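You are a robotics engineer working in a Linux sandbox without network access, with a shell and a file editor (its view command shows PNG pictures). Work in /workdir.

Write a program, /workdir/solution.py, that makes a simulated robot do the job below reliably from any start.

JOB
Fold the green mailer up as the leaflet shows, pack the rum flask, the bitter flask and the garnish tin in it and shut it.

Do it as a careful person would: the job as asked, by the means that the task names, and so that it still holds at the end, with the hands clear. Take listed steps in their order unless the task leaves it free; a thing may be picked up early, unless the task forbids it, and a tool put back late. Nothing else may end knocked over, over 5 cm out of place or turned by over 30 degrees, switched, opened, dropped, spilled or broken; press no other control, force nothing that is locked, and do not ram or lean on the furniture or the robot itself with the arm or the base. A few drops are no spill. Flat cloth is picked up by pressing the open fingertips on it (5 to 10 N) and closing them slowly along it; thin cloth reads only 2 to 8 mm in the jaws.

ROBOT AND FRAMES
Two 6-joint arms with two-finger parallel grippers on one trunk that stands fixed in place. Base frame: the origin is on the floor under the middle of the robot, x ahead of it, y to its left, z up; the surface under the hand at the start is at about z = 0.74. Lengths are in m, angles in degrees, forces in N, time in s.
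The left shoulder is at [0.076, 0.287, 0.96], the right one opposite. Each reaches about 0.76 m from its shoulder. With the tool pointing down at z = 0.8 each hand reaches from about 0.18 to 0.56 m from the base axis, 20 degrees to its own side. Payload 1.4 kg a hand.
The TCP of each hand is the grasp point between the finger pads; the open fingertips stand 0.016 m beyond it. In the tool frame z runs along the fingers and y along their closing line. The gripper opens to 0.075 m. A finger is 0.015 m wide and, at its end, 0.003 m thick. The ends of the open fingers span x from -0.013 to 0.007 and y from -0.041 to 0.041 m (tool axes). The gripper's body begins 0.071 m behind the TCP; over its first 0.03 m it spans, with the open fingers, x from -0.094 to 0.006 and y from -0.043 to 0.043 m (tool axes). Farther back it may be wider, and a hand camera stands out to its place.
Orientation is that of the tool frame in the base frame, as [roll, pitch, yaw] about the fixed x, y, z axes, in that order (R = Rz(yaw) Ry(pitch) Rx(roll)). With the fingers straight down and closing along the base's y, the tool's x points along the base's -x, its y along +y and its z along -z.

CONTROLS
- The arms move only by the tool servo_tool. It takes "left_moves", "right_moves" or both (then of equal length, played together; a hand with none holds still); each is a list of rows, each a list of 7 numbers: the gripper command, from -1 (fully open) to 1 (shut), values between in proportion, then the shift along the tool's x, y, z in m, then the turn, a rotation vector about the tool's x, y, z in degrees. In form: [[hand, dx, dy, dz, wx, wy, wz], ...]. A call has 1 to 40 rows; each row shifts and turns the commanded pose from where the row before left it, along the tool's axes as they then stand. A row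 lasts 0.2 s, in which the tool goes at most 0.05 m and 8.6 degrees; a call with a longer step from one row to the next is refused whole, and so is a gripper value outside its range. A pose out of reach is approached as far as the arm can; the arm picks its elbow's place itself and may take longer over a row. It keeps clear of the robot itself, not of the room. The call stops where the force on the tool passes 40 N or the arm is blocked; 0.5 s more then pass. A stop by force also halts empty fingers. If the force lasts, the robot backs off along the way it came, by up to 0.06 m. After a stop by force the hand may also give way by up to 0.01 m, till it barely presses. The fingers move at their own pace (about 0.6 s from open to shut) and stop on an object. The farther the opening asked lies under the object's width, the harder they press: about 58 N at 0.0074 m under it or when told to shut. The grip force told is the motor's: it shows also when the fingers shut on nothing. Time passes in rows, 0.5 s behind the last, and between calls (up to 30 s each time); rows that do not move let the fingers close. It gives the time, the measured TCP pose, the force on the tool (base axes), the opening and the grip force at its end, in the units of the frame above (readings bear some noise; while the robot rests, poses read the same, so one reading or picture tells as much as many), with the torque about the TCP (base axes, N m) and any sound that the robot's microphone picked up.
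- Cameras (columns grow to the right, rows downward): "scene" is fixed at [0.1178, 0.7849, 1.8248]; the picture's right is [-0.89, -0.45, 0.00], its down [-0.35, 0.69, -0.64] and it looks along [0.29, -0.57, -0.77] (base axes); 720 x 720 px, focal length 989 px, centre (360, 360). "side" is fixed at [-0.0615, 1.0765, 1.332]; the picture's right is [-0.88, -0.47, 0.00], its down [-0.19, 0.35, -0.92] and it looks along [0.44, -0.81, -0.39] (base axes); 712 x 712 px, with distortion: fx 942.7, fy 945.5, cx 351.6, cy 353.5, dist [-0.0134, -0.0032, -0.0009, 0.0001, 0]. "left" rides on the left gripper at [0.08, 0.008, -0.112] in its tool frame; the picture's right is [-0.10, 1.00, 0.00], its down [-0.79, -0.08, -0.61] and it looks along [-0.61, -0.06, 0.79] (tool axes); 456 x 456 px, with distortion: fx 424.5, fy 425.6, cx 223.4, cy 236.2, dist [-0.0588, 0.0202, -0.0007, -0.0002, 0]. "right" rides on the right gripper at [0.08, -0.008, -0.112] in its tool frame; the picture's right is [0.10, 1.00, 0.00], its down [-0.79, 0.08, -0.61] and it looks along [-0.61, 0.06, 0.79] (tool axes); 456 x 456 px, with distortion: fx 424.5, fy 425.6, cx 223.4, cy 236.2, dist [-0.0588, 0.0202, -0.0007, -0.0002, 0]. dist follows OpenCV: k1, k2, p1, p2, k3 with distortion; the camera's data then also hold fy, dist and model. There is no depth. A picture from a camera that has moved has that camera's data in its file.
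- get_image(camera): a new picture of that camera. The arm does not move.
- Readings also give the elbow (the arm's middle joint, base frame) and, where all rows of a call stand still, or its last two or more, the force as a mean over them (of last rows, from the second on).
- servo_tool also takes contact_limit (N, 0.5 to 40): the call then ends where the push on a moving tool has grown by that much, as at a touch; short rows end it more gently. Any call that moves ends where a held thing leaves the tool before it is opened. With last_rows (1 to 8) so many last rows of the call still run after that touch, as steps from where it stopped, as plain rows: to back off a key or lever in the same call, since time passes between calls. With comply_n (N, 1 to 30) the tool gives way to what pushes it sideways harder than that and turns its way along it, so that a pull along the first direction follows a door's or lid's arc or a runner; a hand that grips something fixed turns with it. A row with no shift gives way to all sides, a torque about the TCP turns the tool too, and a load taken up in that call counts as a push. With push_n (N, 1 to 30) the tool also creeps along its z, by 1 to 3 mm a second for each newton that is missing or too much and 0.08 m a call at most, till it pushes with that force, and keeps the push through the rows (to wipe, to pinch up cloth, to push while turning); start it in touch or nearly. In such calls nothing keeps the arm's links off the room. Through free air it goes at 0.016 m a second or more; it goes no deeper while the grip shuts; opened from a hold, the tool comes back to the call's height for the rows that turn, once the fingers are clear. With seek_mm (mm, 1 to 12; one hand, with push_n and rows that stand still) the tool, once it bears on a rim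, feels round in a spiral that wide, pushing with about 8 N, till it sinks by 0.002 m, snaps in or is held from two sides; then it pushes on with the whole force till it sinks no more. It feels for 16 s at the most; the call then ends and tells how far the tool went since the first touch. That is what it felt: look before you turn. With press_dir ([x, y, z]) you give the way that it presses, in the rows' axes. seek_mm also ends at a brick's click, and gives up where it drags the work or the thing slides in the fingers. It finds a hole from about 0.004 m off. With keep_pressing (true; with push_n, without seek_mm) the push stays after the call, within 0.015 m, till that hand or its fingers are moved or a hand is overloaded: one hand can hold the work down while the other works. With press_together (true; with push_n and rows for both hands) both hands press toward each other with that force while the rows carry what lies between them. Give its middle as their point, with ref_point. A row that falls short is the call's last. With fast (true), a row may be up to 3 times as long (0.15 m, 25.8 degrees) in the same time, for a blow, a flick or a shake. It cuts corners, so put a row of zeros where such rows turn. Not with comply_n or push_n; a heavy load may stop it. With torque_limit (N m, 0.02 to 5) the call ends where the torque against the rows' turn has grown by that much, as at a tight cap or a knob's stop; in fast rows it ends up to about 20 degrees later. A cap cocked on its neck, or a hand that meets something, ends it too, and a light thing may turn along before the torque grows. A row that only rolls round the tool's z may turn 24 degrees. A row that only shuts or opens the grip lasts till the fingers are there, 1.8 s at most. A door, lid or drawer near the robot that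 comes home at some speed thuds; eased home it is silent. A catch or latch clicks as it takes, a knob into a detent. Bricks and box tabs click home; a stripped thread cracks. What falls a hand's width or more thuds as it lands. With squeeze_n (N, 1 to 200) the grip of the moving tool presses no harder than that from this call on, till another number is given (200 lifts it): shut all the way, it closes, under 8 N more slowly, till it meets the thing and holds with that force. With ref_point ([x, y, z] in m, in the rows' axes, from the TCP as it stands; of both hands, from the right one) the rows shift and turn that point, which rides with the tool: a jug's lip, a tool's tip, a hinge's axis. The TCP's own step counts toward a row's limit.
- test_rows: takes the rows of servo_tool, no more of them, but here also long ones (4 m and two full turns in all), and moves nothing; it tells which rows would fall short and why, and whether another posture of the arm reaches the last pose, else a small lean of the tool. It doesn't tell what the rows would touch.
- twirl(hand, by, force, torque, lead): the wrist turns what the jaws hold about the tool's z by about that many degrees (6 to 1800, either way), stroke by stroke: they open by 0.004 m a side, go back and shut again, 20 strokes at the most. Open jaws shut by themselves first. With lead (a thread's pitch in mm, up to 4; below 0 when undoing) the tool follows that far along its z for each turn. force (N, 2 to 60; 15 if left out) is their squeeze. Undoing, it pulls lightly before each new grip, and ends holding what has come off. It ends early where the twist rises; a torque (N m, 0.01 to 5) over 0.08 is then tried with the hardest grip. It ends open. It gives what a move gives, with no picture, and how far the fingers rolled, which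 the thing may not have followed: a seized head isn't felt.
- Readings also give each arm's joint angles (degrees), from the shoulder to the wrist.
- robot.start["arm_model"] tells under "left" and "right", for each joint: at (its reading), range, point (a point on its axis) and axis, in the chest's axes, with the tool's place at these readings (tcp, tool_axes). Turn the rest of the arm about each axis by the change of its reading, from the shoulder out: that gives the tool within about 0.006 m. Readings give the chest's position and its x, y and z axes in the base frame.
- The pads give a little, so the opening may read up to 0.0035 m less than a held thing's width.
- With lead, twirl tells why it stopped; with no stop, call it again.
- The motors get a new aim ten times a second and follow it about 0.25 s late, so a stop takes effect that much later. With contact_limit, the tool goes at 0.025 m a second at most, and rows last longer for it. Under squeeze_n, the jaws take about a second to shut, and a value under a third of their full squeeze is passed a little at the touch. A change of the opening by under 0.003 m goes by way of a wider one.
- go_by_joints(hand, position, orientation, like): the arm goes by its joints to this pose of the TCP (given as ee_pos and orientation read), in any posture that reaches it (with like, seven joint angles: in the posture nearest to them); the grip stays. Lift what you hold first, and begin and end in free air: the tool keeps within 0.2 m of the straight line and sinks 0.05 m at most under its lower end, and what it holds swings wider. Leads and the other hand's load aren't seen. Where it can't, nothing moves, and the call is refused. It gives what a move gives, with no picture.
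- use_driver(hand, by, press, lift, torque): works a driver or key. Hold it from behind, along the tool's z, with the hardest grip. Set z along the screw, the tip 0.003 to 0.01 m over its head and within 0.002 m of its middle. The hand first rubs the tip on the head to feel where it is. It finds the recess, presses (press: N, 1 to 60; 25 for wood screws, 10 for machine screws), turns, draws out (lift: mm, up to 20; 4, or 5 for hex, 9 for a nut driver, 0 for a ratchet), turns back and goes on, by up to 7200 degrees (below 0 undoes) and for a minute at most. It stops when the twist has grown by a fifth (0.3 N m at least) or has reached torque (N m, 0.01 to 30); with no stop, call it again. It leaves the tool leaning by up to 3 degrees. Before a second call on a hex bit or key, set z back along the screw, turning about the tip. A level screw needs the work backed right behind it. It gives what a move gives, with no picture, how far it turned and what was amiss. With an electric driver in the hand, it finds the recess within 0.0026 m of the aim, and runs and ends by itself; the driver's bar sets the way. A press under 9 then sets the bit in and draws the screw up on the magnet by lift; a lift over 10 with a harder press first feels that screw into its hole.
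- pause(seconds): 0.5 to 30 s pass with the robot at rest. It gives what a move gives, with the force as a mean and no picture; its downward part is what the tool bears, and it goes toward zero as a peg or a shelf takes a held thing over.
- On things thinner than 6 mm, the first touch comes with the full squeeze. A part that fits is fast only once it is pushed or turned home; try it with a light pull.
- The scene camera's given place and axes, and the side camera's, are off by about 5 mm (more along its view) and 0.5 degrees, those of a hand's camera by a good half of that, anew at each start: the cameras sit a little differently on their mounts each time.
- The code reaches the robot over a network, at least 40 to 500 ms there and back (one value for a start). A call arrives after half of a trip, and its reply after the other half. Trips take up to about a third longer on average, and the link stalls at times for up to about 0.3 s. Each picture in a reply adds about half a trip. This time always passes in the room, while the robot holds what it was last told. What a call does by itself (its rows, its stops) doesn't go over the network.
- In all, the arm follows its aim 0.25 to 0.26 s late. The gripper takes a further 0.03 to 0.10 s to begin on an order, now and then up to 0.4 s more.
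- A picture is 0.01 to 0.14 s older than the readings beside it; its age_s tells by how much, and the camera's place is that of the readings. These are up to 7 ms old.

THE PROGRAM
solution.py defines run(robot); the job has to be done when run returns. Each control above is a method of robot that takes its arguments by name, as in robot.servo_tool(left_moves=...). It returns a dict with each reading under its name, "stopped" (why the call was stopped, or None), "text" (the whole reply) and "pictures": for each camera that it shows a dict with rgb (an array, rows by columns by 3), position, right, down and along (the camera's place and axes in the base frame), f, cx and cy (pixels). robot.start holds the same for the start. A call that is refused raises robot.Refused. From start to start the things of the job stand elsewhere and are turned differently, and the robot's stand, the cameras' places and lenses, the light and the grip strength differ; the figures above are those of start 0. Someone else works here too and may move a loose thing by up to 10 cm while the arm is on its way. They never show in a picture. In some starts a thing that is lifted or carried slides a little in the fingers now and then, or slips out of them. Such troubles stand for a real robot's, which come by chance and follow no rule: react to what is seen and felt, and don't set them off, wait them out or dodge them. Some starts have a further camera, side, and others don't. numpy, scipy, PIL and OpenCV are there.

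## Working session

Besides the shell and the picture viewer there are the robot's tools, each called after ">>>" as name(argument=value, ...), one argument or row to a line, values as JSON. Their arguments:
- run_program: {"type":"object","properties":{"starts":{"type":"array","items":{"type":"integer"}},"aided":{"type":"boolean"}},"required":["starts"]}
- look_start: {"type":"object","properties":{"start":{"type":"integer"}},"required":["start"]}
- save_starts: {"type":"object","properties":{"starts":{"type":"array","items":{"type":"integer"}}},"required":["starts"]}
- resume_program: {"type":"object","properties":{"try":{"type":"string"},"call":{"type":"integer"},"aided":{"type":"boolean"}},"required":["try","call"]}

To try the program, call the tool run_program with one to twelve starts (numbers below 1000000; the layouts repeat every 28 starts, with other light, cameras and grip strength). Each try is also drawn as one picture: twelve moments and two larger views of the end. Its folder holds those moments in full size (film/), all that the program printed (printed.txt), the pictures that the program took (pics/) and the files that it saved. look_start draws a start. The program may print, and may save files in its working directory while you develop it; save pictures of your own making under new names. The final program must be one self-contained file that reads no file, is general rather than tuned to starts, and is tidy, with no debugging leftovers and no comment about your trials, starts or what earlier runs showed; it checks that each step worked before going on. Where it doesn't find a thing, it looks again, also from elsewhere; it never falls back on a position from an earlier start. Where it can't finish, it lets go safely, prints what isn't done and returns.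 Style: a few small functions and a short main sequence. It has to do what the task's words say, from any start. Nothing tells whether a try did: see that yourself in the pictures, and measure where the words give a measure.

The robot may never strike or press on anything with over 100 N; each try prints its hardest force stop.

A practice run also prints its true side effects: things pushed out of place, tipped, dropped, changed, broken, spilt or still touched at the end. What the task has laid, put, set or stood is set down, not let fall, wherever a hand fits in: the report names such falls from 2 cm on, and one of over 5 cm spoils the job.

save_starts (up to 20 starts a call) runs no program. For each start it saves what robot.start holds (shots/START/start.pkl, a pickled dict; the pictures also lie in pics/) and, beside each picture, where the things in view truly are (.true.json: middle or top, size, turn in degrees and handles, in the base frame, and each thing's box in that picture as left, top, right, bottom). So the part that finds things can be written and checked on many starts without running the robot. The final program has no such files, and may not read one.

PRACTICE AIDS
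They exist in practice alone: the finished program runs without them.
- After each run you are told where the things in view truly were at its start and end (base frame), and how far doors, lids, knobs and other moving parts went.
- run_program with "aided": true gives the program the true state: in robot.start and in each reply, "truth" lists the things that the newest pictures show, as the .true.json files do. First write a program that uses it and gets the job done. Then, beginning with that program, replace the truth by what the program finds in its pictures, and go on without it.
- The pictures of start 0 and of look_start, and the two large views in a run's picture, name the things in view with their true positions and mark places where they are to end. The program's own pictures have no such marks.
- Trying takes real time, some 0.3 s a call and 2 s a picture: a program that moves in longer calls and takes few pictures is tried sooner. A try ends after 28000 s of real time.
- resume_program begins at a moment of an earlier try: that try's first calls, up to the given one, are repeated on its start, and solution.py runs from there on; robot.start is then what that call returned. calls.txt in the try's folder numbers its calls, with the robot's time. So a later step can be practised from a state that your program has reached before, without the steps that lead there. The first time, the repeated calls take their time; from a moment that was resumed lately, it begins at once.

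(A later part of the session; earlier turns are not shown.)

```bash
cd /workdir; cat dev/hold.py dev/fold.py
```

```text
from eyes import *

BACK_PLACE = frame((0.42, 0.21, TABLE))
SIDE_PLACE = {1: frame((0.40, 0.295, TABLE), rot(Z, -90)), -1: frame((0.41, 0.16, TABLE), rot(Z, -90))}
LAST_PLACE = frame((0.38, 0.16, TABLE), rot(Z, -60))
HAND, NAME = {-1: "left", 1: "right"}, {-1: "left ", 1: "right "}
Hold = namedtuple("Hold", "hand x side camera")
HOLDS = [Hold(hand, x, lean * np.cos(np.radians(camera)), camera)
         for hand, x, lean, camera in product(SIDE, (-35, 35), range(-20, 31, 10), (180, 0))]


def mirrored(s, angles):
    """Hand angles given for the box's right side, for side s."""
    right, back, camera = angles
    return (right, back, camera) if s > 0 else (-right, back, -180 - camera)


def at(B, s, tip, angles, width=0.0, finger=None, push=0):
    """hand_at for side s (1: right, -1: left), given as for the right side, pushing down so many N."""
    m = np.array([s, 1, 1])
    return hand_at(B, m * tip, mirrored(s, angles), width, None if finger is None else m * finger, -Z * push)


def backed(spot, mm):
    """The hand drawn back along its fingers."""
    return Spot(spot.pose @ frame(-Z * mm / 1000), spot.width)


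def shifted(spot, B, mm):
    return Spot(frame(B[:3, :3] @ mm / 1000) @ spot.pose, spot.width)


def raised(spot, mm):
    return shifted(spot, np.eye(4), Z * mm)


def closed(spot, width=0):
    return spot._replace(width=width)


def between(keys, t):
    """The row of keys {t: values} at t."""
    ts = sorted(keys)
    return np.array([np.interp(t, ts, column) for column in np.array([keys[k] for k in ts], float).T])


def about(point, axis, deg):
    p = np.asarray(point) / 1000
    return frame(p, rot(axis, deg)) @ frame(-p)


def room(hand, *spots):
    """The least that is left to a joint's limit (degrees), to the trunk or to the table (mm) at these spots."""
    body = np.vstack([part for spot in spots for part in hand_parts(spot.pose, 0)[2:]])
    return min(1000 * np.maximum(body[:, 0] - 0.16, body[:, 2] - 0.853).min(), 1000 * (body[:, 2].min() - TABLE),
               *(margin(hand, spot.pose) for spot in spots))


def comfort(hold, *spots):
    return min(10, room(hold.hand, *spots)) - abs(hold.side) / 10 - 3 * (hold.hand == "right")


def confirm(A, *loose):
    """Looks again before a hand goes in; a mailer that lies elsewhere now calls for a new approach."""
    before = A.B
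    A.look(*loose)
    if not near(before, A.B):
        raise Bump("the mailer has moved")


def near(B, goal):
    return (abs(gap(B, goal)) < (4, 4, 4, 12, 12, 12)).all()


def nip(B, hold, fold, depth, spare=0, push=0):
    """The hand astride the front wall at that fold: its edge on the outer finger, the inner fingertip on its face."""
    width = (depth * np.cos(np.radians(fold)) + CARD) / np.sin(np.radians(fold))
    edge = on_panel("front", {"front": fold}, hold.x, -119.4, CARD / 2)
    return hand_at(B, edge - (0, spare / 2, depth), (hold.side, 0, hold.camera), min(75, width + spare), -Y, -Z * push)


def bite(fold):
    return min(22, 63 * np.sin(np.radians(fold)) - 4)


def upright(B, hold, depth=22, push=0):
    tip = on_panel("front", {"front": 88}, hold.x, depth - 119.4)
    return hand_at(B, tip, (hold.side, -2, hold.camera), push=-Z * push)


def pinch(A, hold, force):
    """Takes the creased front wall between the fingers, stands it up and presses the base on the table with it."""
    hand, fold = hold.hand, A.folds["front"]
    A.travel(hand, raised(nip(A.B, hold, fold, bite(fold), 22), 55))
    confirm(A, "front")
    fold = min(A.folds["front"], 88)
    astride = lambda a, spare, push=0: nip(A.B, hold, a, bite(fold), spare, push)
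    A.go(hand, raised(astride(fold, 22), 30))
    A.go(hand, astride(fold, 22), step=12, settle=1)
    A.go(hand, *[astride(fold, spare) for spare in (15, 8, 2)], settle=1, squeeze_n=24)
    if fold < 45:
        A.go(hand, *[astride(a, -1, 6) for a in np.arange(fold, 46, 2)], step=4)
    A.go(hand, *[astride(a, -1, 6) for a in np.arange(max(fold, 47), 88.5, 4)], step=5, settle=1, squeeze_n=200)
    A.jaws(hand, 0)
    if not 1.2 < A.width(hand) < 5:
        raise Bump("the front wall is not between the fingers")
    A.hold, A.folds["front"] = hold, 88
    A.go(hand, upright(A.B, hold, 64.3 - A.tip(hand, A.B)[2], force), step=8, settle=1)
    A.look()


def let_go(A):
    """Opens the hand that holds the front wall, giving way as the wall springs back."""
    x, _, z = A.tip(A.hold.hand, A.B)
    hold, depth, rest = A.hold._replace(x=x), max(8, 64 - z), 85 if A.folds["right outer"] > 45 else 48
    way = [nip(A.B, hold, a, depth, 1) for a in np.arange(88, rest, -8)]
    A.go(hold.hand, *way, nip(A.B, hold, rest, depth, 24), step=8, settle=2)
    A.go(hold.hand, raised(A.spot[hold.hand], 65))
    A.hold, A.folds["front"] = None, rest
    A.look("front")


def route(A, goal):
    """Places that take the mailer to the goal in a bow that keeps it off the robot, the goods and the far side."""
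    outline, turn = rims(np.eye(4), A.folds)[0][::4], gap(A.B, goal)[2]
    goods = np.array([I[:2, 3] for I in A.goods.values()] + [(0, 0)])

    def trespass(way):
        points = np.vstack([apply(B, outline) for B in way])[:, :2]
        deep = np.c_[0.18 - points[:, 0], points[:, 0] - 0.68, 0.09 - norm(points[:, None] - goods, axis=2)]
        return (np.maximum(deep, 0) ** 2).sum() + 0.02 * (np.diff([B[:2, 3] for B in way], axis=0) ** 2).sum()
    return min(([frame(A.B[:3, 3] + (goal - A.B)[:3, 3] * t + np.r_[bow, 0] * np.sin(np.pi * t), rot(Z, turn * t) @ A.B[:3, :3])
                 for t in np.linspace(0, 1, 13)] for bow in product((-0.09, -0.06, -0.03, 0, 0.03, 0.06), (0, 0.04, 0.08))),
               key=trespass)


def leg(hold, way):
    """As much of the way as that hold's arm can go, with room to let go of the wall."""
    for i, B in enumerate(way):
        if room(hold.hand, upright(B, hold), nip(B, hold, 40, 22, 24), raised(upright(B, hold), 50)) < 2.5:
            return way[:i]
    return way


def bring(A, goal):
    """Slides the mailer to the goal by its front wall, with a new hold wherever an arm's reach ends."""
    for _ in range(6):
        if near(A.B, goal):
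            return
        if not A.hold:
            way = route(A, goal)
            hold = max(HOLDS, key=lambda hold: (len(leg(hold, way)), comfort(hold, *[upright(B, hold) for B in way[::4]])))
            park(A, OTHER[hold.hand])
            pinch(A, hold, 3)
        hand, way = A.hold.hand, leg(A.hold, route(A, goal)) or [A.B]
        park(A, OTHER[hand])
        grasp, A.B = inv(A.B) @ A.pose(hand), way[-1]
        A.go(hand, *[raised(Spot(B @ grasp, 0), 4) for B in way], Spot(A.B @ grasp, 0), step=15, turn=6, settle=1)
        let_go(A)
    raise Trouble("the mailer cannot be brought into reach")


def steady(A, place, s, force):
    """Has the mailer at that place, held down on the table by its front wall with the hand of side s."""
    bring(A, place)
    hold = Hold(HAND[s], 45 * s, 30 * s, 90 * s - 90)
    if A.hold != hold:
        if A.hold:
            let_go(A)
        park(A, *SIDE)
        pinch(A, hold, force)


def pin(A, hand, spot):
    """Presses the shut fingertips on the card; spot(z, push) gives the hand's place."""
    A.go(hand, spot(14, 0))
    A.go(hand, spot(0, 0), step=5, settle=1)
    A.go(hand, spot(CARD, 20), step=8, settle=1)


def unpin(A, hand):
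    A.go(hand, raised(A.spot[hand], 0), step=10)
    A.go(hand, raised(A.spot[hand], 45))
from hold import *

CREASES = {"front": (frame((0, -0.0565, 0)), 62.9, 23), "flap": (frame((0, 0.2292, 0), rot(Z, 180)), 56.6, 16)}
SWEEP = {0: (-35, 50, 180), 30: (-30, 45, 180), 45: (-30, 45, 180), 75: (-15, 28, 180), 100: (-10, 25, 180)}
LID = {50: (68, -15, -90, 16), 70: (68, 10, -65, 12), 90: (60, 15, -60, 9), 110: (45, 15, -60, 5), 160: (45, 15, -60, 2)}
EARS = {"back": {0: (48, 10, -80), 30: (48, 5, -85), 60: (48, -17, -105), 75: (45, -27, -125), 90: (40, -36, -135),
                 120: (25, -48, -130), 150: (17, -56, -138), 175: (5, -58, -138)},
        "front": {0: (20, -30, -135), 60: (15, -40, -135), 90: (25, -35, -135), 120: (30, -30, -135), 140: (40, -25, -135), 158: (45, -15, -125)}}
ROLL = ((118, 44, 30, 0), (125, 44, 30, 62), (150, 46, 30, 66), (178, 52, 30, 70), (200, 58, 24, 69), (225, 62, 16, 55),
        (240, 61, 10, 42), (250, 60, 5, 30))
WINGS = {1: {30: (55, -20, -30), 60: (55, -50, -60), 145: (55, -50, -60), 170: (55, -65, -60)},
         -1: {0: (-55, 10, -195), 30: (-70, -5, -165), 60: (-70, -20, -150), 120: (-70, -20, -150), 145: (-55, -35, -150),
              170: (-40, -50, -150)}}
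GIVE = {-10: (87, 0), 0: (88, 0), 15: (92, 6), 45: (92, 6), 90: (90, 0), 120: (85, -3), 170: (83, -10)}


def ratchet(A, name):
    """Creases a flat panel: one finger pins beside its crease while the other levers its edge up."""
    crease, length, enough = CREASES[name]
    if name == "flap":
        bring(A, BACK_PLACE)

    def astride(hold, z, lean, width=75, push=0):
        return hand_at(A.B @ crease, (hold.x, 6.5, z), (hold.side, lean, hold.camera), width, Y, (0, push / 5, -push))
    hold = max(HOLDS, key=lambda hold: comfort(hold, astride(hold, 0, -3), astride(hold, 0, 38, 60), astride(hold, 60, 0)))
    hand, tight = hold.hand, length - 18
    park(A, OTHER[hand])
    A.travel(hand, astride(hold, 60, 0))
    confirm(A, name)
    for _ in range(6):
        if A.folds[name] > enough:
            break
        A.go(hand, astride(hold, 10, -2))
        A.go(hand, astride(hold, 0, -2), step=5, settle=1)
        A.go(hand, astride(hold, CARD, -3, 75, 14), step=8, settle=1)
        A.go(hand, *[closed(astride(hold, CARD, -3, length + 7, 14), w) for w in np.linspace(72, length - 5, 6)], settle=2, squeeze_n=10)
        width = A.width(hand)
        A.go(hand, *[closed(astride(hold, CARD, a, width, 18), tight) for a in (12, 25, 38)], turn=5, settle=2)
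        A.go(hand, closed(astride(hold, CARD, 35, width, 10), 75), settle=2)
        A.go(hand, astride(hold, 15, 10), astride(hold, 30, 0), settle=1)
        A.folds[name] += 7
        A.look(name)
    A.go(hand, astride(hold, 90, 0))
    return A.folds[name] > enough - 3


def raise_back(A):
    """The right hand pins the base while the left one, hooked under the flap, folds the back wall over."""
    def base(z, push):
        return hand_at(A.B, (0, 0, z), (-20, -40, 185), push=-Z * push)

    def behind(a, y=272, under=-4):
        return hand_at(A.B, on_panel("lid", {"back": a}, -30, y, under), between(SWEEP, a))
    bring(A, BACK_PLACE)
    A.travel("left", shifted(behind(0), A.B, (0, 35, 60)))
    A.travel("right", base(70, 0))
    confirm(A, "flap")
    pin(A, "right", base)
    A.go("left", shifted(behind(0), A.B, (0, 35, 0)))
    A.go("left", behind(0), step=10, settle=1)
    A.go("left", *[behind(a) for a in (8, 16, 24, 32, 40, 50, 60, 70, 80, 90, 103)], step=20, settle=2)
    A.folds.update(back=41)  #D
    A.go("left", *[behind(a) for a in (85, 70, 55, 40)], behind(40, 218, 6))
    A.go("left", *[behind(a, 228 - a / 4, 3) for a in (55, 70, 85, 100, 112, 122)], step=20, settle=5)
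    A.go("left", *[behind(a, 222, 3) for a in (100, 85, 70, 55)], behind(50, 250, 3), settle=1)
    A.folds.update(back=58, flap=5)
    unpin(A, "right")
    A.look("back", "lid", "flap")
    top = on_panel("flap", A.folds, -30, 286)
    A.go("left", hand_at(A.B, top + (0, 35, -20), (-25, 15, 180)), hand_at(A.B, top + (0, 20, 25), (-30, 0, 180)))
    park(A, "right")
    A.go("left", hand_at(A.B, top + (0, -120, 25), (-30, 0, 180), 75))
    A.look("back", "lid", "flap", "front")
    return A.folds["back"] > 48


def behind_lid(A, s, a, x=100, y=182, push=0):
    *angles, under = between(LID, a)
    return at(A.B, s, on_panel("lid", {"back": a}, x, y, under), angles, push=push)


def reach_behind_lid(A, s, a):
    outside = shifted(behind_lid(A, s, a), A.B, (65 * s, 0, 0))
    A.travel(HAND[s], backed(outside, 40))
    A.go(HAND[s], outside, behind_lid(A, s, a), step=20)


def overbend_back(A):
    """Presses the back wall far forward for a while, so that it stays upright by itself."""
    def outer_wall(z, push):
        return at(A.B, -1, (155, 10, z), (33, -5, -90), push=push)
    bring(A, SIDE_PLACE[1])
    park(A, *SIDE)
    confirm(A, "back", "lid", "flap", "front")
    A.travel("left", shifted(outer_wall(60, 0), A.B, (-15, 0, 0)))
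    pin(A, "left", outer_wall)
    reach_behind_lid(A, 1, min(A.folds["back"], 75) - 3)
    A.go("right", *[behind_lid(A, 1, a) for a in (70, 85, 100, 115, 126, 136)], step=15)
    A.go("right", behind_lid(A, 1, 136, 72, 126), step=12)
    A.go("right", *[behind_lid(A, 1, a, 72, 126, push) for a, push in ((143, 6), (150, 13), (154, 22))], step=6, settle=5)
    A.robot.pause(seconds=12)
    A.folds.update({"back": 86, "left back ear": -30, "right back ear": -30})
    A.go("right", *[behind_lid(A, 1, a, 72, 126) for a in (150, 140, 125, 110, 95, 80, 75)], step=15)
    A.go("right", shifted(A.spot["right"], A.B, (110, 5, 10)))
    unpin(A, "left")
    park(A, *SIDE)
    A.look("back", "lid", "flap", "front", "left back ear", "right back ear")
    return A.folds["back"] > 75


def fold_ear(A, s, wall):
    """Sweeps an ear inward and well past square, so that it springs back to about a right angle."""
    hand, ear = HAND[s], NAME[s] + wall + " ear"

    def behind(a, off=0):
        tip = on_panel(ear, {wall: A.folds[wall], ear: a}, s * 137, 70.5 if wall == "back" else -70.5, 4 + off)
        return hand_at(A.B, tip, mirrored(s, between(EARS[wall], a)))
    steady(A, SIDE_PLACE[s], -s, 10)
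    first = min(A.folds[ear], 0) - 4
    outside = shifted(behind(first, 8), A.B, (30 * s, 0, 0))
    A.travel(hand, raised(outside, 70))
    A.go(hand, outside, behind(first, 8), step=20)
    A.go(hand, *[behind(a) for a in (first / 2, 0, 20, 40, 60, 75, 90, 105, 120, 135, 150, 165, 178)], step=10, settle=8)
    A.folds[ear] = 90
    A.go(hand, *[behind(a) for a in (160, 140, 120, 100, 80)], behind(75, 4), step=15)
    A.go(hand, shifted(A.spot[hand], A.B, (25 * s, 0, 70)))
    park(A, hand)
    A.look(ear, "back", "lid")
    return A.folds[ear] > 60


def stand_back(A, s):
    """Nudges the back wall upright again, which draws its ear down to the base."""
    hand = HAND[s]
    steady(A, SIDE_PLACE[s], -s, 10)
    reach_behind_lid(A, s, min(A.folds["back"], 84) - 6)
    A.go(hand, behind_lid(A, s, 89), step=6, settle=2)
    A.folds["back"] = 87
    A.go(hand, behind_lid(A, s, 78), step=10)
    A.go(hand, shifted(A.spot[hand], A.B, (85 * s, 0, 0)))
    park(A, hand)
    A.look("back", "lid")
    return A.folds["back"] > 82


def roll_side(A, s):
    """Lifts an outer wall, rolls its top and inner wall over the ears and latches them."""
    hand, holder, walls = HAND[s], HAND[-s], [NAME[s] + part for part in ("outer", "top", "inner")]

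    def finger(x, z, r, deg, lean, front, width=0, y=-10):
        tip = (x + r * np.cos(np.radians(deg)), y, z + r * np.sin(np.radians(deg)))
        return at(A.B, s, np.array(tip), (lean, -front, -90), width, -X)
    steady(A, SIDE_PLACE[s], -s, 10)
    held, (edge, deg) = A.spot[holder], (230, 5) if s > 0 else (100, 7)
    A.travel(hand, finger(250, 70, 0, 0, 50, 15))
    A.go(hand, finger(243, 12, 0, 0, 55, 15))
    A.go(holder, Spot(held.pose, 0), Spot(A.B @ about((-s * edge, 0, 0), Y, -s * deg) @ inv(A.B) @ held.pose, 0), step=8, settle=1)
    A.go(hand, finger(208, 10, 0, 0, 55, 15), step=15)
    A.go(holder, Spot(held.pose, 0), held, step=8, settle=1)
    A.folds[walls[0]] = 90  #D
    A.go(hand, *[finger(98.2, 1.4, 108, a, 55 - a * 0.25, 15 + a * 0.15) for a in (12, 20, 30, 45, 60, 75, 90, 100)], step=15)
    A.folds.update(dict.fromkeys(walls, 90))
    for pair in zip(ROLL[::2], ROLL[1::2]):
        A.go(hand, *[finger(95, 66, r, a, lean, 30, width, -8) for a, r, lean, width in pair], step=8, settle=2)
    clicked = latch(A, s)
    park(A, hand)
    A.look(walls[0], "back", "lid")
    return clicked and A.folds[walls[0]] > 75


def latch(A, s):
    """Squeezes the double wall and drags it down till its tabs click, then presses on its top."""
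    hand, clicks = HAND[s], A.clicks
    astride = lambda z: at(A.B, s, (95, -7, z), (0, -30, -90))
    on_top = lambda z, push=0: at(A.B, s, (90.5, -6, z), (0, -20, -45), push=push)
    for _ in range(3):
        A.go(hand, astride(16), step=4, settle=4, squeeze_n=200)
        A.jaws(hand, 0, squeeze_n=7)
        A.go(hand, astride(10), step=2, settle=2)
        A.jaws(hand, 30)
        if A.clicks > clicks:
            break
    A.go(hand, backed(A.spot[hand], 85), squeeze_n=200)
    if A.clicks == clicks:
        A.go(hand, on_top(85), settle=2)
        A.go(hand, on_top(69), step=5, settle=1)
        A.go(hand, on_top(65, 18), step=8, settle=2)
        A.go(hand, on_top(90))
    A.go(hand, shifted(A.spot[hand], A.B, (70 * s, -10, 10)))
    return A.clicks > clicks


def fold_wing(A, s):
    """Sweeps a wing of the lid inward and well past square."""
    hand, wing = HAND[s], NAME[s] + "wing"

    def behind(a, off=0, pressing=True):
        back, lid = between(GIVE, a if pressing else -10)
        return hand_at(A.B, on_panel(wing, {"back": back, "lid": lid, wing: a}, s * 130, 178, 4 + off), between(WINGS[s], a))
    steady(A, LAST_PLACE, -s, 6)
    outside = shifted(behind(-10, 8), A.B, (45 * s, 0, 0))
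    A.travel(hand, shifted(outside, A.B, (20 * s, -40, 20)))
    A.go(hand, outside, behind(-10, 8), step=20)
    A.go(hand, *[behind(a) for a in (*range(0, 151, 15), 160, 168)], step=10, settle=2)
    A.folds[wing] = 92
    A.go(hand, *[behind(a, 0, False) for a in (150, 130, 110, 90, 75)], step=15)
    A.go(hand, shifted(A.spot[hand], A.B, (50 * s, -10, 10)))
    park(A, hand)
    A.look(wing, "back", "lid", "flap")
    return A.folds[wing] > 78


def crease_flap(A):
    """Pinches the tuck flap at the top of the open lid and holds it folded forward for a while."""
    def pinching(a, width=0):
        folds = {**A.folds, "flap": a}
        return hand_at(A.B, on_panel("flap", folds, 0, 251), (-15, 90 - folds["back"] - folds["lid"] - a, 180), width)
    if A.hold:
        let_go(A)
    bring(A, LAST_PLACE)
    park(A, *SIDE)
    confirm(A, "back", "lid", "flap")
    start = pinching(A.folds["flap"], 50)
    A.travel("left", shifted(backed(start, 50), A.B, (-90, -40, 0)))
    A.go("left", backed(start, 50), start, step=15, settle=1)
    A.jaws("left", 0, squeeze_n=200)
    A.go("left", *[pinching(a) for a in np.linspace(A.folds["flap"], 95, 9)], turn=5, settle=1)
    A.robot.pause(seconds=6)
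    A.folds["flap"] = 52
    A.go("left", *[pinching(a) for a in (80, 65, 52)])
    A.jaws("left", 35)
    A.go("left", backed(A.spot["left"], 55))
    park(A, "left")
    A.look("back", "lid", "flap")
    return A.folds["flap"] > 38


def shut(A):
    """Leads the lid down by its flap, steers the flap in behind the front wall and presses the lid home."""
    def on_flap(ajar, flap, push=0, y=37, most=20, off=0):
        lean = min(ajar - np.degrees(np.arcsin(y * np.sin(np.radians(flap)) / 56)), most)
        tip = on_panel("flap", {"back": 90, "lid": 90 - ajar, "flap": flap}, 0, 229.2 + y, 1.5 + off)
        return hand_at(A.B, tip, (0, lean, 180), 58, -Y, (0, 0.4 * push, -push))

    def on_lid(ajar, y, off=0, push=0):
        return hand_at(A.B, on_panel("lid", {"back": 90, "lid": 90 - ajar}, 0, 119.5 + y, 2 + off), (0, 0, 180), 72, Y, -Z * push)
    park(A, "right")
    confirm(A, "back", "lid", "flap")
    first = lambda off: on_flap(180 - A.folds["back"] - A.folds["lid"], A.folds["flap"], 0, 44, -15, off)
    A.travel("left", shifted(first(35), A.B, (-90, -20, 0)))
    A.go("left", first(30), first(3), step=15)
    A.folds.update(back=90, lid=90, flap=90)
    A.go("left", on_flap(75, 64, 2, 43, -5), on_flap(65, 76, 3, 40, 8), step=8)
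    for way in (((56, 90, 4), (53, 105, 6), (50, 120, 8)), ((42, 122, 8), (34, 122, 8)), ((27, 120, 7), (22, 117, 6), (18, 114, 6))):
        A.go("left", *[on_flap(*key) for key in way], step=6, turn=4, settle=1)
    A.go("left", on_lid(17, 45, 0, 8), step=4, turn=4, settle=1)
    A.go("left", on_lid(8, 47, 0, 12), step=4, settle=2)
    A.go("left", on_lid(8, 47, 10), on_lid(8, 88, 14), step=12, settle=1)
    A.go("left", *[on_lid(ajar, 88, 0, 4) for ajar in (8, 4, 0)], on_lid(0, 88, 0, 6), step=6, settle=2)
    A.robot.pause(seconds=8)
    A.go("left", on_lid(0, 88, 25), on_lid(0, 88, 60), step=12)
    park(A, "left")
    A.look("lid", "front")
    return A.folds["lid"] > 80
```

```bash
cd /workdir; cat dev/eyes.py dev/pack.py dev/main.py dev/aid.py
```

```text
from goods import *

FLAT = dict.fromkeys(PANELS, 0.0)
WIDE, NARROW = (40, 40, 30, 20, 12, 8, 5, 3, 3, 3), (16, 12, 8, 5, 3, 3)
ROOM = {"left": ((0.16, -0.14, 0.795), (0.62, 0.58, 2)), "right": ((0.16, -0.39, 0.795), (0.62, 0.31, 2))}
JOINT_PLAY = np.array([0.08, 0.07, 0.05, 0.15, 0.15, 0.15])


class Bench(Arms):
    """The arms, their cameras, and what is known of the mailer: its place B and its fold angles."""

    def __init__(self, robot):
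        super().__init__(robot)
        pictures = robot.start["pictures"]
        self.told_mount = {h: inv(self.reading(h)) @ camera_pose(pictures[h]) for h in SIDE}
        self.mount, self.scene = dict(self.told_mount), camera_pose(pictures["scene"])
        self.lens = {h: make_view(pictures[h], self.mount[h], hand_parts(np.eye(4), 75), None) for h in SIDE}
        self.B, self.folds = frame((0.45, 0.1, TABLE)), dict(FLAT)
        self.hold, self.goods, self.eyes, self.packed = None, {}, {}, []

    def view(self, camera, noise):
        picture = self.robot.get_image(camera=camera)["pictures"][camera]
        hands, pose = {h: self.pose(h) for h in SIDE}, self.scene
        if camera in SIDE:
            hands[camera] = self.from_aim(camera, camera_pose(picture) @ inv(self.told_mount[camera]))
            pose = hands[camera] @ self.mount[camera]
        return make_view(picture, pose, [p for h in SIDE for p in arm_parts(h, hands[h], self.width(h))], noise)

    def in_sight(self, hand, T, outline):
        """How many points of the mailer's silhouette the hand's camera would see from pose T."""
        lens = self.lens[hand]
        return len(edge_gaps(lens, project(lens.K, T @ lens.pose, outline), 3)[0])

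    def look(self, *loose):
        """Measures anew where the mailer lies and how far the folds named stand up."""
        outline = rims(self.B, self.folds)[0]
        views = [self.view("scene", (0.1, 1.5))] + [self.view(h, (0.5, 2) if self.spot[h].load.any() else (0.2, 1))
                                                    for h in SIDE if self.in_sight(h, self.pose(h), outline) > 25]
        slack = {"place": 8, "yaw": 3, **{name: 12 if name in loose else 1.5 for name in self.folds if name != "base"}}
        seen = fit(views, self.B, self.folds, slack, NARROW)
        if seen.share < 0.6:
            tries = [fit(views, B, self.folds, slack, WIDE) for B in (self.B, search(views[0], self.B, self.folds, 180))]
            seen = max(seen, *tries, key=lambda f: cover(views, f.B, f.folds))
        for name in loose:
            others = [{**seen.folds, name: a} for a in range(-45, 130, 12)]
            folds = max(others, key=lambda f: cover(views, seen.B, f) - abs(f[name] - seen.folds[name]) / 100)
            if cover(views, seen.B, folds) > cover(views, seen.B, seen.folds) + 4:
                seen = fit(views, seen.B, folds, slack, NARROW)
        self.seen = seen  #D
        if seen.share < 0.4:
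            raise Bump("the mailer is not clearly in view")
        self.B = seen.B
        self.folds.update({name: seen.folds[name] for name in loose})


def park(A, *hands):
    """Takes these hands aside, from where their cameras watch the mailer."""
    for hand in hands:
        place, lean = {"left": ((0.27, 0.5, 0.95), 20), "right": ((0.3, -0.27, 0.95), 30)}[hand]
        x, y, _ = apply(A.B, 0.04 * Y) - place
        A.travel(hand, Spot(frame(place, rot(Z, np.degrees(np.arctan2(y, x))) @ attitude(-lean, 0, 180)), 75))


def viewpoints(A, hand, B, count=12):
    """Poses in postures as unlike as can be, from which that hand's camera sees much of the blank's outline."""
    away = unit([*(B[:2, 3] - (0.06, 0.3 * SIDE[hand])), 0])
    outline, poses = rims(B, FLAT)[0], []
    for *angles, height, short in product(range(-45, 46, 15), range(-40, 31, 14), range(-190, 11, 50), (0.1, 0.2), (0, 0.12)):
        R = rot(Z, np.degrees(np.arctan2(-away[0], away[1]))) @ attitude(*angles)
        sight, eye = R @ (-0.5, 0, 0.87), R @ (0.08, 0, -0.112)
        T = frame(apply(B, 0.05 * Y) - short * away - eye + sight * (height + eye[2]) / sight[2], R)
        if sight[2] < -0.6 and margin(hand, T) > 6:
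            corners, (low, high) = np.vstack(hand_parts(T, 75)), ROOM[hand]
            if ((low < corners) & (corners < high)).all() and A.in_sight(hand, T, outline) > 110:
                poses.append(T)
    qs = np.array([joints(hand, T) for T in poses]).reshape(-1, 6)
    apart, chosen = norm((qs[:, None] - qs) * (2, 2, 2, 1, 1, 0.5), axis=2), [0][:len(poses)]
    while len(chosen) < min(count, len(poses)):
        chosen.append(apart[chosen].min(0).argmax())
    return [poses[i] for i in sorted(chosen, key=lambda i: qs[i, 5])]


def find_blank(A):
    """Finds the flat blank in the scene picture, clearing the view with the left arm if need be."""
    for aside in (None, (0.25, 0.55, 0.9), (0.25, 0.05, 1.0)):
        if aside:
            A.travel("left", Spot(frame(aside, axes(-Z, -X)), 75))
        view = A.view("scene", (0.5, 5))
        seen = fit([view], search(view, A.B, FLAT, 180), FLAT, {"place": 30, "yaw": 5}, WIDE)
        if seen.share > 0.85 and seen.count > 200:
            return seen
    raise Trouble("the flat mailer is not in view")


def survey(A, hand, B):
    """Looks at the blank from many sides; gives the joint readings, where the camera truly was, and the weights."""
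    shots = []
    for T in viewpoints(A, hand, B):
        A.travel(hand, Spot(T, 75), settle=3)
        view = A.view(hand, (9, 30))
        seen = fit([view], B, FLAT, {"place": 0.01, "yaw": 0.01}, WIDE)
        q, eye = joints(hand, view.pose @ inv(A.mount[hand])), seen.poses[0]
        if seen.share > 0.85 and seen.count > 60:
            J = jacobian(hand, q, eye[:3, 3]) * JOINT_PLAY
            J = np.vstack([eye[:3, :3].T @ J[3:], eye[:3, :3].T @ np.radians(J[:3]) * 1000])
            weights = np.linalg.cholesky(inv(inv(seen.information) / 4 + J @ J.T)).T
            shots.append((hand, q, inv(B) @ eye, weights))
    park(A, hand)
    return shots


def adjust(A, B, shots):
    """Fits the blank's place, the trunk's lean, the joints' offsets and the cameras' mounts to the shots."""
    def errors(x):
        A.B = B @ nudge(np.r_[0, 0, x[:3], 0])
        A.trunk = frame(0.96 * Z) @ nudge(np.r_[x[3:5], 0, 0, 0, x[5]]) @ frame(-0.96 * Z)
        for h, y in zip(SIDE, x[6:].reshape(2, 12)):
            A.offsets[h], A.mount[h] = y[:6], A.told_mount[h] @ nudge(y[6:])
        misses = [weights @ gap(A.B @ eye, A.trunk @ forward(h, q + A.offsets[h]) @ A.mount[h]) for h, q, eye, weights in shots]
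        return np.r_[np.ravel(misses), x / np.r_[4, 25, 25, 1.5, 1.5, 5, np.tile([3] * 6 + [0.4] * 3 + [4] * 3, 2)]]
    x = least_squares(errors, least_squares(errors, np.zeros(30), max_nfev=8).x, loss="soft_l1", f_scale=2, max_nfev=8).x
    print('adjust', x[:6].round(2), x[6:18].round(2), x[18:].round(2), 'rms', errors(x).std().round(2))  #D
    return np.median(abs(errors(x)))


def calibrate(A):
    """Measures the arms' and the cameras' errors against the flat blank, which must lie still meanwhile."""
    start = A.pose("right")
    A.go("right", Spot(frame(Y * max(0, -0.35 - start[1, 3])) @ start, 75), step=48)
    park(A, "right")
    for _ in range(3):
        before = find_blank(A)
        shots = [survey(A, h, before.B) for h in SIDE]
        view = A.view("scene", (0.02, 0.2))._replace(pose=before.poses[0])
        after = fit([view], before.B, FLAT, {"place": 30, "yaw": 5}, WIDE)
        print('moved', gap(before.B, after.B).round(1), round(after.share, 2), after.count, [len(s) for s in shots])  #D
        if after.share > 0.8 and norm(gap(before.B, after.B) * (4, 4, 4, 1, 1, 1)) < 4 and min(map(len, shots)) >= 5:
            if adjust(A, before.B, sum(shots, [])) < 1.5:
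                A.scene = A.B @ inv(before.B) @ before.poses[0]
                return True
    raise Trouble("the cameras could not be matched with the arms")
from fold import *

SHOULDER = np.array([0.06, -0.3, 0])


def grip_on(F, tip, width=0, tilt=0):
    """The right hand astride a good that lies along y of frame F, rolled by tilt and raised to make up for it."""
    tip = np.add(tip, Z * width / 2 * np.sin(np.radians(abs(tilt))))
    return hand_at(F @ about(tip, Y, tilt), tip, (0, -36, -90), width)


def middle(name, I):
    return I @ frame(Y * GOODS[name].cap / 2000)


def best_grasp(name, I):
    """From which end and with which tilt the good at I is best taken; None where it is out of reach."""
    options = [(middle(name, I) @ frame(R=rot(Z, turn)), tilt) for turn in (0, 180) for tilt in (0, -6, 6, -12, 12)]
    rooms = [room("right", grip_on(F, (0, 4, 4), 64, tilt), grip_on(F, (0, 4, 25), 64, tilt)) for F, tilt in options]
    best = max(range(len(options)), key=lambda i: min(6, rooms[i]) - abs(options[i][1]) / 20)
    return options[best] if rooms[best] > 1 else None


def locate(A, names):
    """Finds these goods in the scene picture or, failing that, with the right hand's camera from a few places."""
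    missing = list(names)
    for place in (None, (0.3, -0.05), (0.3, -0.3), (0.42, -0.05), (0.42, -0.3), (0.2, -0.3)):
        if place:
            A.travel("right", Spot(frame((*place, 0.97), rot(Z, -100) @ attitude(0, 15, -90)), 75), settle=2)
        for view in [A.view("scene", None)] + [A.view("right", None)] * bool(place):
            for name in list(missing):
                I = spot_good(view, GOODS[name], (0.55, -0.15, BOARD), 0.38)
                if I is not None:
                    A.goods[name], A.eyes[name] = I, view.pose[:3, 3]
                    missing.remove(name)
        if not missing:
            return True
    raise Trouble("the %s is not in view" % missing[0])


def sunk(I, eye):
    """Where a good sighted from eye as if on the board would be if it lay on the table."""
    ray = I[:3, 3] + 0.02 * Z - eye
    return frame(ray * (TABLE - BOARD) / ray[2]) @ I


def look_closely(A, name):
    """The good's place as the right hand's camera sees it, on the floor at which that agrees with the first sight."""
    view, first = A.view("right", None), A.goods[name]
    I = spot_good(view, GOODS[name], first[:3, 3], 0.05)
    if I is not None:
        I, first = min((I, first), (sunk(I, view.pose[:3, 3]), sunk(first, A.eyes[name])), key=lambda pair: norm(gap(*pair)[3:]))
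        if norm(gap(first, I)[3:]) < 20:
            return I
    raise Bump("the %s has moved" % name)


def pull(A, name):
    """Hooks the fingers behind a good that lies too far to be grasped, and draws it nearer."""
    I, width = middle(name, A.goods[name]), GOODS[name].width
    F = max((I @ frame(R=rot(Z, turn)) for turn in (90, -90)), key=lambda F: F[:3, 1] @ (I[:3, 3] - SHOULDER))
    far = 25 + next((d for d in range(10, 160, 10) if best_grasp(name, frame(-F[:3, 1] * d / 1000) @ A.goods[name])), 60)
    hook = lambda y, z, lean, camera: hand_at(F, (0, width / 2 + y, z), (0, -lean, camera))
    angles = max(product(range(30, 71, 5), (0, -180)), key=lambda a: min(3, room("right", hook(22, 8, *a))) - a[0] / 50)
    A.travel("right", hook(10, 55, *angles))
    A.go("right", hook(22, 35, *angles), hook(22, 8, *angles), step=12, settle=1)
    A.go("right", hook(-far, 8, *angles), step=8, settle=1)
    A.go("right", hook(12 - far, 10, *angles), hook(12 - far, 80, *angles), step=20)


def fetch(A, name):
    """Picks the good up, and gives the tilt at which it is held."""
    width, (F, tilt) = GOODS[name].width, best_grasp(name, A.goods[name])
    A.travel("right", backed(grip_on(F, (0, 4, 20), 75, tilt), 70), settle=2)
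    F, tilt = best_grasp(name, look_closely(A, name)) or (F, tilt)
    A.go("right", grip_on(F, (0, -10, 35), width + 22, tilt))
    A.go("right", grip_on(F, (0, 4, 4), width + 22, tilt), step=10, settle=1)
    A.go("right", closed(grip_on(F, (0, 4, 4), width, tilt)), settle=6, squeeze_n=30)
    A.go("right", grip_on(F, (0, 0, 30), 0, tilt), grip_on(F, (0, -20, 60), 0, tilt), step=20)
    if abs(A.width("right") + 1 - width) > 4:
        raise Bump("the %s is not in the hand" % name)


def stow(A, name):
    """Sets the held good down in the box: the first two along the sides, the last between them."""
    width = GOODS[name].width
    x = (-1, 1, 0)[len(A.packed)] * (76 - width / 2)
    tilt = -15 * np.sign(x)
    over = lambda share, y, z, opening=0: closed(grip_on(A.B, (x * share, y, z), width, tilt * share ** 2), opening)
    A.travel("right", grip_on(A.B, (200, -20, 95)))
    A.go("right", over(0.5, 0, 95), over(0.85, 5, 55), over(1, 8, 22), step=25)
    A.go("right", over(1, 8, 4 + CARD), step=6, settle=1)
    if abs(A.width("right") + 1 - width) > 4:
        raise Bump("the %s has slipped from the hand" % name)
    A.jaws("right", width + 4)
    A.packed.append(name)
    del A.goods[name]
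    A.go("right", over(0.9, 5, 40, width + 4), over(0.5, -5, 95, width + 7), grip_on(A.B, (200, -20, 100), width + 7))


def pack(A):
    """Packs the goods in their order, but leaves any that lie too far for a grasp till the way to them is clear."""
    if A.hold:
        let_go(A)
    bring(A, LAST_PLACE)
    park(A, *SIDE)
    for _ in range(8):
        left = [name for name in GOODS if name not in A.packed]
        if not left:
            return True
        locate(A, left)
        within = [name for name in left if best_grasp(name, A.goods[name])]
        if within:
            confirm(A)
            fetch(A, within[0])
            stow(A, within[0])
        else:
            pull(A, min(left, key=lambda name: norm(A.goods[name][:3, 3] - SHOULDER)))
        park(A, "right")
    return False
from pack import *

JOBS = [("measure the arms against the flat mailer", calibrate), ("find the goods", locate, GOODS),
        ("crease the front wall", ratchet, "front"), ("crease the tuck flap", ratchet, "flap"),
        ("raise the back wall", raise_back), ("stand the back wall up", overbend_back)]
for side in (1, -1):
    JOBS += [("fold the %sback ear in" % NAME[side], fold_ear, side, "back"),
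             ("fold the %sfront ear in" % NAME[side], fold_ear, side, "front"),
             ("straighten the back wall", stand_back, side), ("roll the %swall" % NAME[side], roll_side, side)]
JOBS += [("pack the goods", pack), ("fold the right wing", fold_wing, 1), ("fold the left wing", fold_wing, -1),
         ("fold the tuck flap", crease_flap), ("shut the lid", shut)]


def get_clear(A):
    """Lets go of everything and draws both hands back from the work."""
    A.hold = None
    for hand in SIDE:
        here = Spot(A.pose(hand), min(75, A.width(hand) + 20))
        with suppress(Trouble):
            A.go(hand, here, settle=3, squeeze_n=200)
            A.go(hand, backed(here, 50), raised(backed(here, 50), 40), step=15)


def persist(A, job, step, *args):
    """Repeats a step till it reports success; after a mishap the hands first get clear."""
    for _ in range(4):
        try:
            if step(A, *args):
                return
        except Bump as bump:
            print("While trying to %s: %s." % (job, bump))
            get_clear(A)
            park(A, *SIDE)
            A.look(*[name for name in ("front", "back", "lid", "flap") if A.folds[name]])
    raise Trouble("could not " + job)


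def run(robot):
    A, jobs = Bench(robot), list(JOBS)
    try:
        while jobs:
            persist(A, *jobs[0])
            del jobs[0]
    except (Trouble, robot.Refused) as trouble:
        get_clear(A)
        print("Stopped: %s. Not done: %s." % (trouble, "; ".join(job[0] for job in jobs)))
    else:
        print("The mailer is folded, packed and shut.")
from eyes import *
import eyes,goods,pickle,os,glob,sys
import warnings;warnings.simplefilter('ignore')
np.set_printoptions(suppress=True,linewidth=200)
NAMES={'front':'front wall','back':'back wall','lid':'lid','flap':'tuck flap'}
for s in('left ','right '): NAMES.update({s+'front ear':s+'front ear',s+'back ear':s+'back ear',s+'wing':s+'lid wing',s+'outer':s+'outer wall',s+'top':s+'wall top',s+'inner':s+'inner wall'})
def dry(r): return type(r).__name__=='Dry'
def things(truth): return {t['name']:t for t in truth or []}
def true_folds(truth):
    t=things(truth); return {k:t['green mailer '+v]['now'] for k,v in NAMES.items() if 'green mailer '+v in t}
def true_box(truth,full=False):
    t=things(truth);f=true_folds(truth);F=panel_frames(f);P=[];Q=[];
    if len([n for n in f if PANELS[n][0]=='base'])+('green mailer' in t)<2: return None
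    if 'green mailer' in t: P.append([0,0,1.4]);Q.append(t['green mailer']['centre'])
    for n in f:
        par,pt,out,poly=PANELS[n];p=par
        while p!='base' and p in f: p=PANELS[p][0]
        if p!='base': continue
        poly=np.array(poly);P.append(apply(F[n],[*(poly.min(0)+poly.max(0))/2,0]));Q.append(t['green mailer '+NAMES[n]]['centre'])
    full=full and len(P)>3 and np.linalg.svd(P-np.mean(P,0))[1][1]>25
    P=np.array(P)/1000;Q=np.array(Q);p,q=P-P.mean(0),Q-Q.mean(0)
    if full:
        R=Rotation.align_vectors(q,p)[0].as_matrix();return frame(Q.mean(0)-R@P.mean(0),R)
    R=rot(Z,np.degrees(np.arctan2((p[:,0]*q[:,1]-p[:,1]*q[:,0]).sum(),(p[:,:2]*q[:,:2]).sum())))
    return frame([*(Q.mean(0)-R@P.mean(0))[:2],TABLE],R)
def short(n): return n.replace('left ','l').replace('right ','r').replace(' ear','E').replace('front','fr').replace('back','bk')
def nums(v,k=0): return ' '.join(('%.*f'%(k,x)).replace('-0','0') if round(x,k)==0 else '%.*f'%(k,x) for x in v)
def truth_of(A): return getattr(A.robot,'truth',None)
def log(*a):
    with open('log.txt','a') as g: print(*a,file=g)
def where():
    f,o=sys._getframe(),[]
    while f:
        if os.path.basename(f.f_code.co_filename) in('hold.py','fold.py','pack.py','solution.py','exp.py','main.py') and f.f_code.co_name not in('run','persist','confirm','<lambda>','go'): o.append('%s:%d'%(f.f_code.co_name,f.f_lineno))
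        f=f.f_back
    return '' if not o else '<'.join(o[:2]) if o[0].split(':')[0] in('hover','pin','unpin','reach_behind_lid') else o[0]
def states(f):
    out=[]
    with open(f,'rb') as g:
        try:
            while True: out.append(pickle.load(g))
        except EOFError: return out
def recall(run,call,start='*'):
    return [v for v in states(glob.glob('/workdir/runs/%03d_start%s/state.pkl'%(run,start))[0]) if v['calls']<=call][-1]|{'calls':call}
class Logged:
    def __init__(s,robot): s.r=robot;s.start=robot.start;s.Refused=robot.Refused;s.truth=robot.start.get('truth');s.told={};s.fresh={}
    def __getattr__(s,n):
        def f(**k):
            A=s.A
            with open('state.pkl','ab') as g: pickle.dump({k:v for k,v in A.__dict__.items() if k not in('robot','last','lens','seen')}|{'truth':s.truth,'next':n,'where':where(),'last':{k:v for k,v in A.last.items() if k not in('pictures','truth')}},g)
            r=getattr(s.r,n)(**k);A.calls+=1
            if n!='get_image': s.fresh={}
            s.fresh.update(things(r.get('truth')));s.truth=list(s.fresh.values())
            if n=='servo_tool' and hasattr(A,'W'): A.last=r;s.rep([h for h in SIDE if h+'_moves' in k],r)
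            return r
        return f
    def rep(s,hands,r):
        A=s.A;B=A.B;T=true_box(s.truth,True);o=['#%d'%A.calls,where()]
        for h in hands: o.append('%s[%s]e[%s]F[%s]w%.1f'%(h[0],nums(A.tip(h,B)),nums(A.tip(h,B)-apply(inv(B)@A.spot[h].pose,TIP)*1000),nums(B[:3,:3].T@r[h+'_wrist_force']),A.width(h)))
        for n,v in true_folds(s.truth).items():
            if abs(v-s.told.get(n,0))>1.5: s.told[n]=v;o.append('%s=%.0f'%(short(n),v))
        if T is not None:
            D=gap(B,A.W@T)
            if abs(D[3:]).max()>2.5 or abs(D[:3]).max()>1.5: o.append('box[%s|%s]'%(nums(D[3:]),nums(D[:3])))
        o+=[l[:170].upper() for l in r['text'].split('\n') if 'heard' in l or 'short by' in l]+[r['stopped'] or '']
        log(*o)
def watch(A,fix):
    plain=Bench.look
    def look(A,*loose):
        want=dict(A.folds);plain(A,*loose);tr=truth_of(A);T=true_box(tr);f=true_folds(tr);S=A.seen
        o=['  look',where(),'v%d n%d sh%.2f'%(len(S.poses),S.count,S.share)]
        if T is not None:
            D=gap(A.W@T,A.B)[[3,4,2]];o.append('err[%s]'%nums(D,1))
            if fix and(abs(D)>(4,4,2)).any(): A.B=A.W@T;o.append('FIXB')
        for n in want:
            if n in loose or abs(f.get(n,want[n])-want[n])>4:
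                o.append('%s%s:%.0f>%.0f(%.0f)/%s'%('' if n in loose else '!',short(n),want[n],S.folds[n],S.spread.get(n,0),'%.0f'%f[n] if n in f else '?'))
                if fix and n in f and abs(f[n]-A.folds[n])>6: A.folds[n]=f[n];o.append('FIX')
        log(*o)
    Bench.look=look
def setup(robot,resume=None,fix=False):
    if dry(robot): return robot.arms()
    L=Logged(robot);A=Bench.__new__(Bench);eyes.print=goods.print=log
    if resume:
        t=robot.start.get('clock') or robot.start['taken'];p=robot.start['left_ee_pos']
        st=min((v for f in glob.glob('/workdir/runs/%03d_start*/state.pkl'%resume) for v in states(f)[::-1]),key=lambda v:abs(v['last']['clock']-t)*.0001+norm(np.subtract(v['last']['left_ee_pos'],p))+norm(np.subtract(v['last']['right_ee_pos'],robot.start['right_ee_pos'])))
        A.__dict__.update(st);A.robot=L;A.last=robot.start;log('resume at',st['calls'],st['where'])
        import viz;P=viz.start(0)['pictures'];A.lens={h:make_view(P[h],A.mount[h],hand_parts(np.eye(4),75),None) for h in SIDE};L.A=A
    else:
        A.__init__(L);A.calls=0;L.A=A;calibrate(A);T=true_box(truth_of(A));A.W=np.eye(4) if T is None else A.B@inv(T);log('world',gap(np.eye(4),A.W).round(1),A.last['clock'])
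        A.jaws('left',75,0)
    watch(A,fix);return A

def drive(robot,resume=None,fix=False,stop=99,stage=None,before=None):
    import main,pack,hold
    main.print=lambda *a:(print(*a),log(*a))
    A=setup(robot,resume,fix)
    if not resume: A.stage=1
    if stage is not None: A.stage=stage
    if before: before(A)
    try:
        while A.stage<min(stop,len(main.JOBS)):
            A.last=A.robot.pause(seconds=.5);log('== stage',A.stage,main.JOBS[A.stage][0],'call',A.calls,'t %.0f'%A.last['clock'])
            main.persist(A,*main.JOBS[A.stage]);A.stage+=1
    except Trouble as e: main.print('TROUBLE',A.stage,e)
    A.last=A.robot.pause(seconds=.5);log('== end',A.stage,'call',A.calls);return A
```

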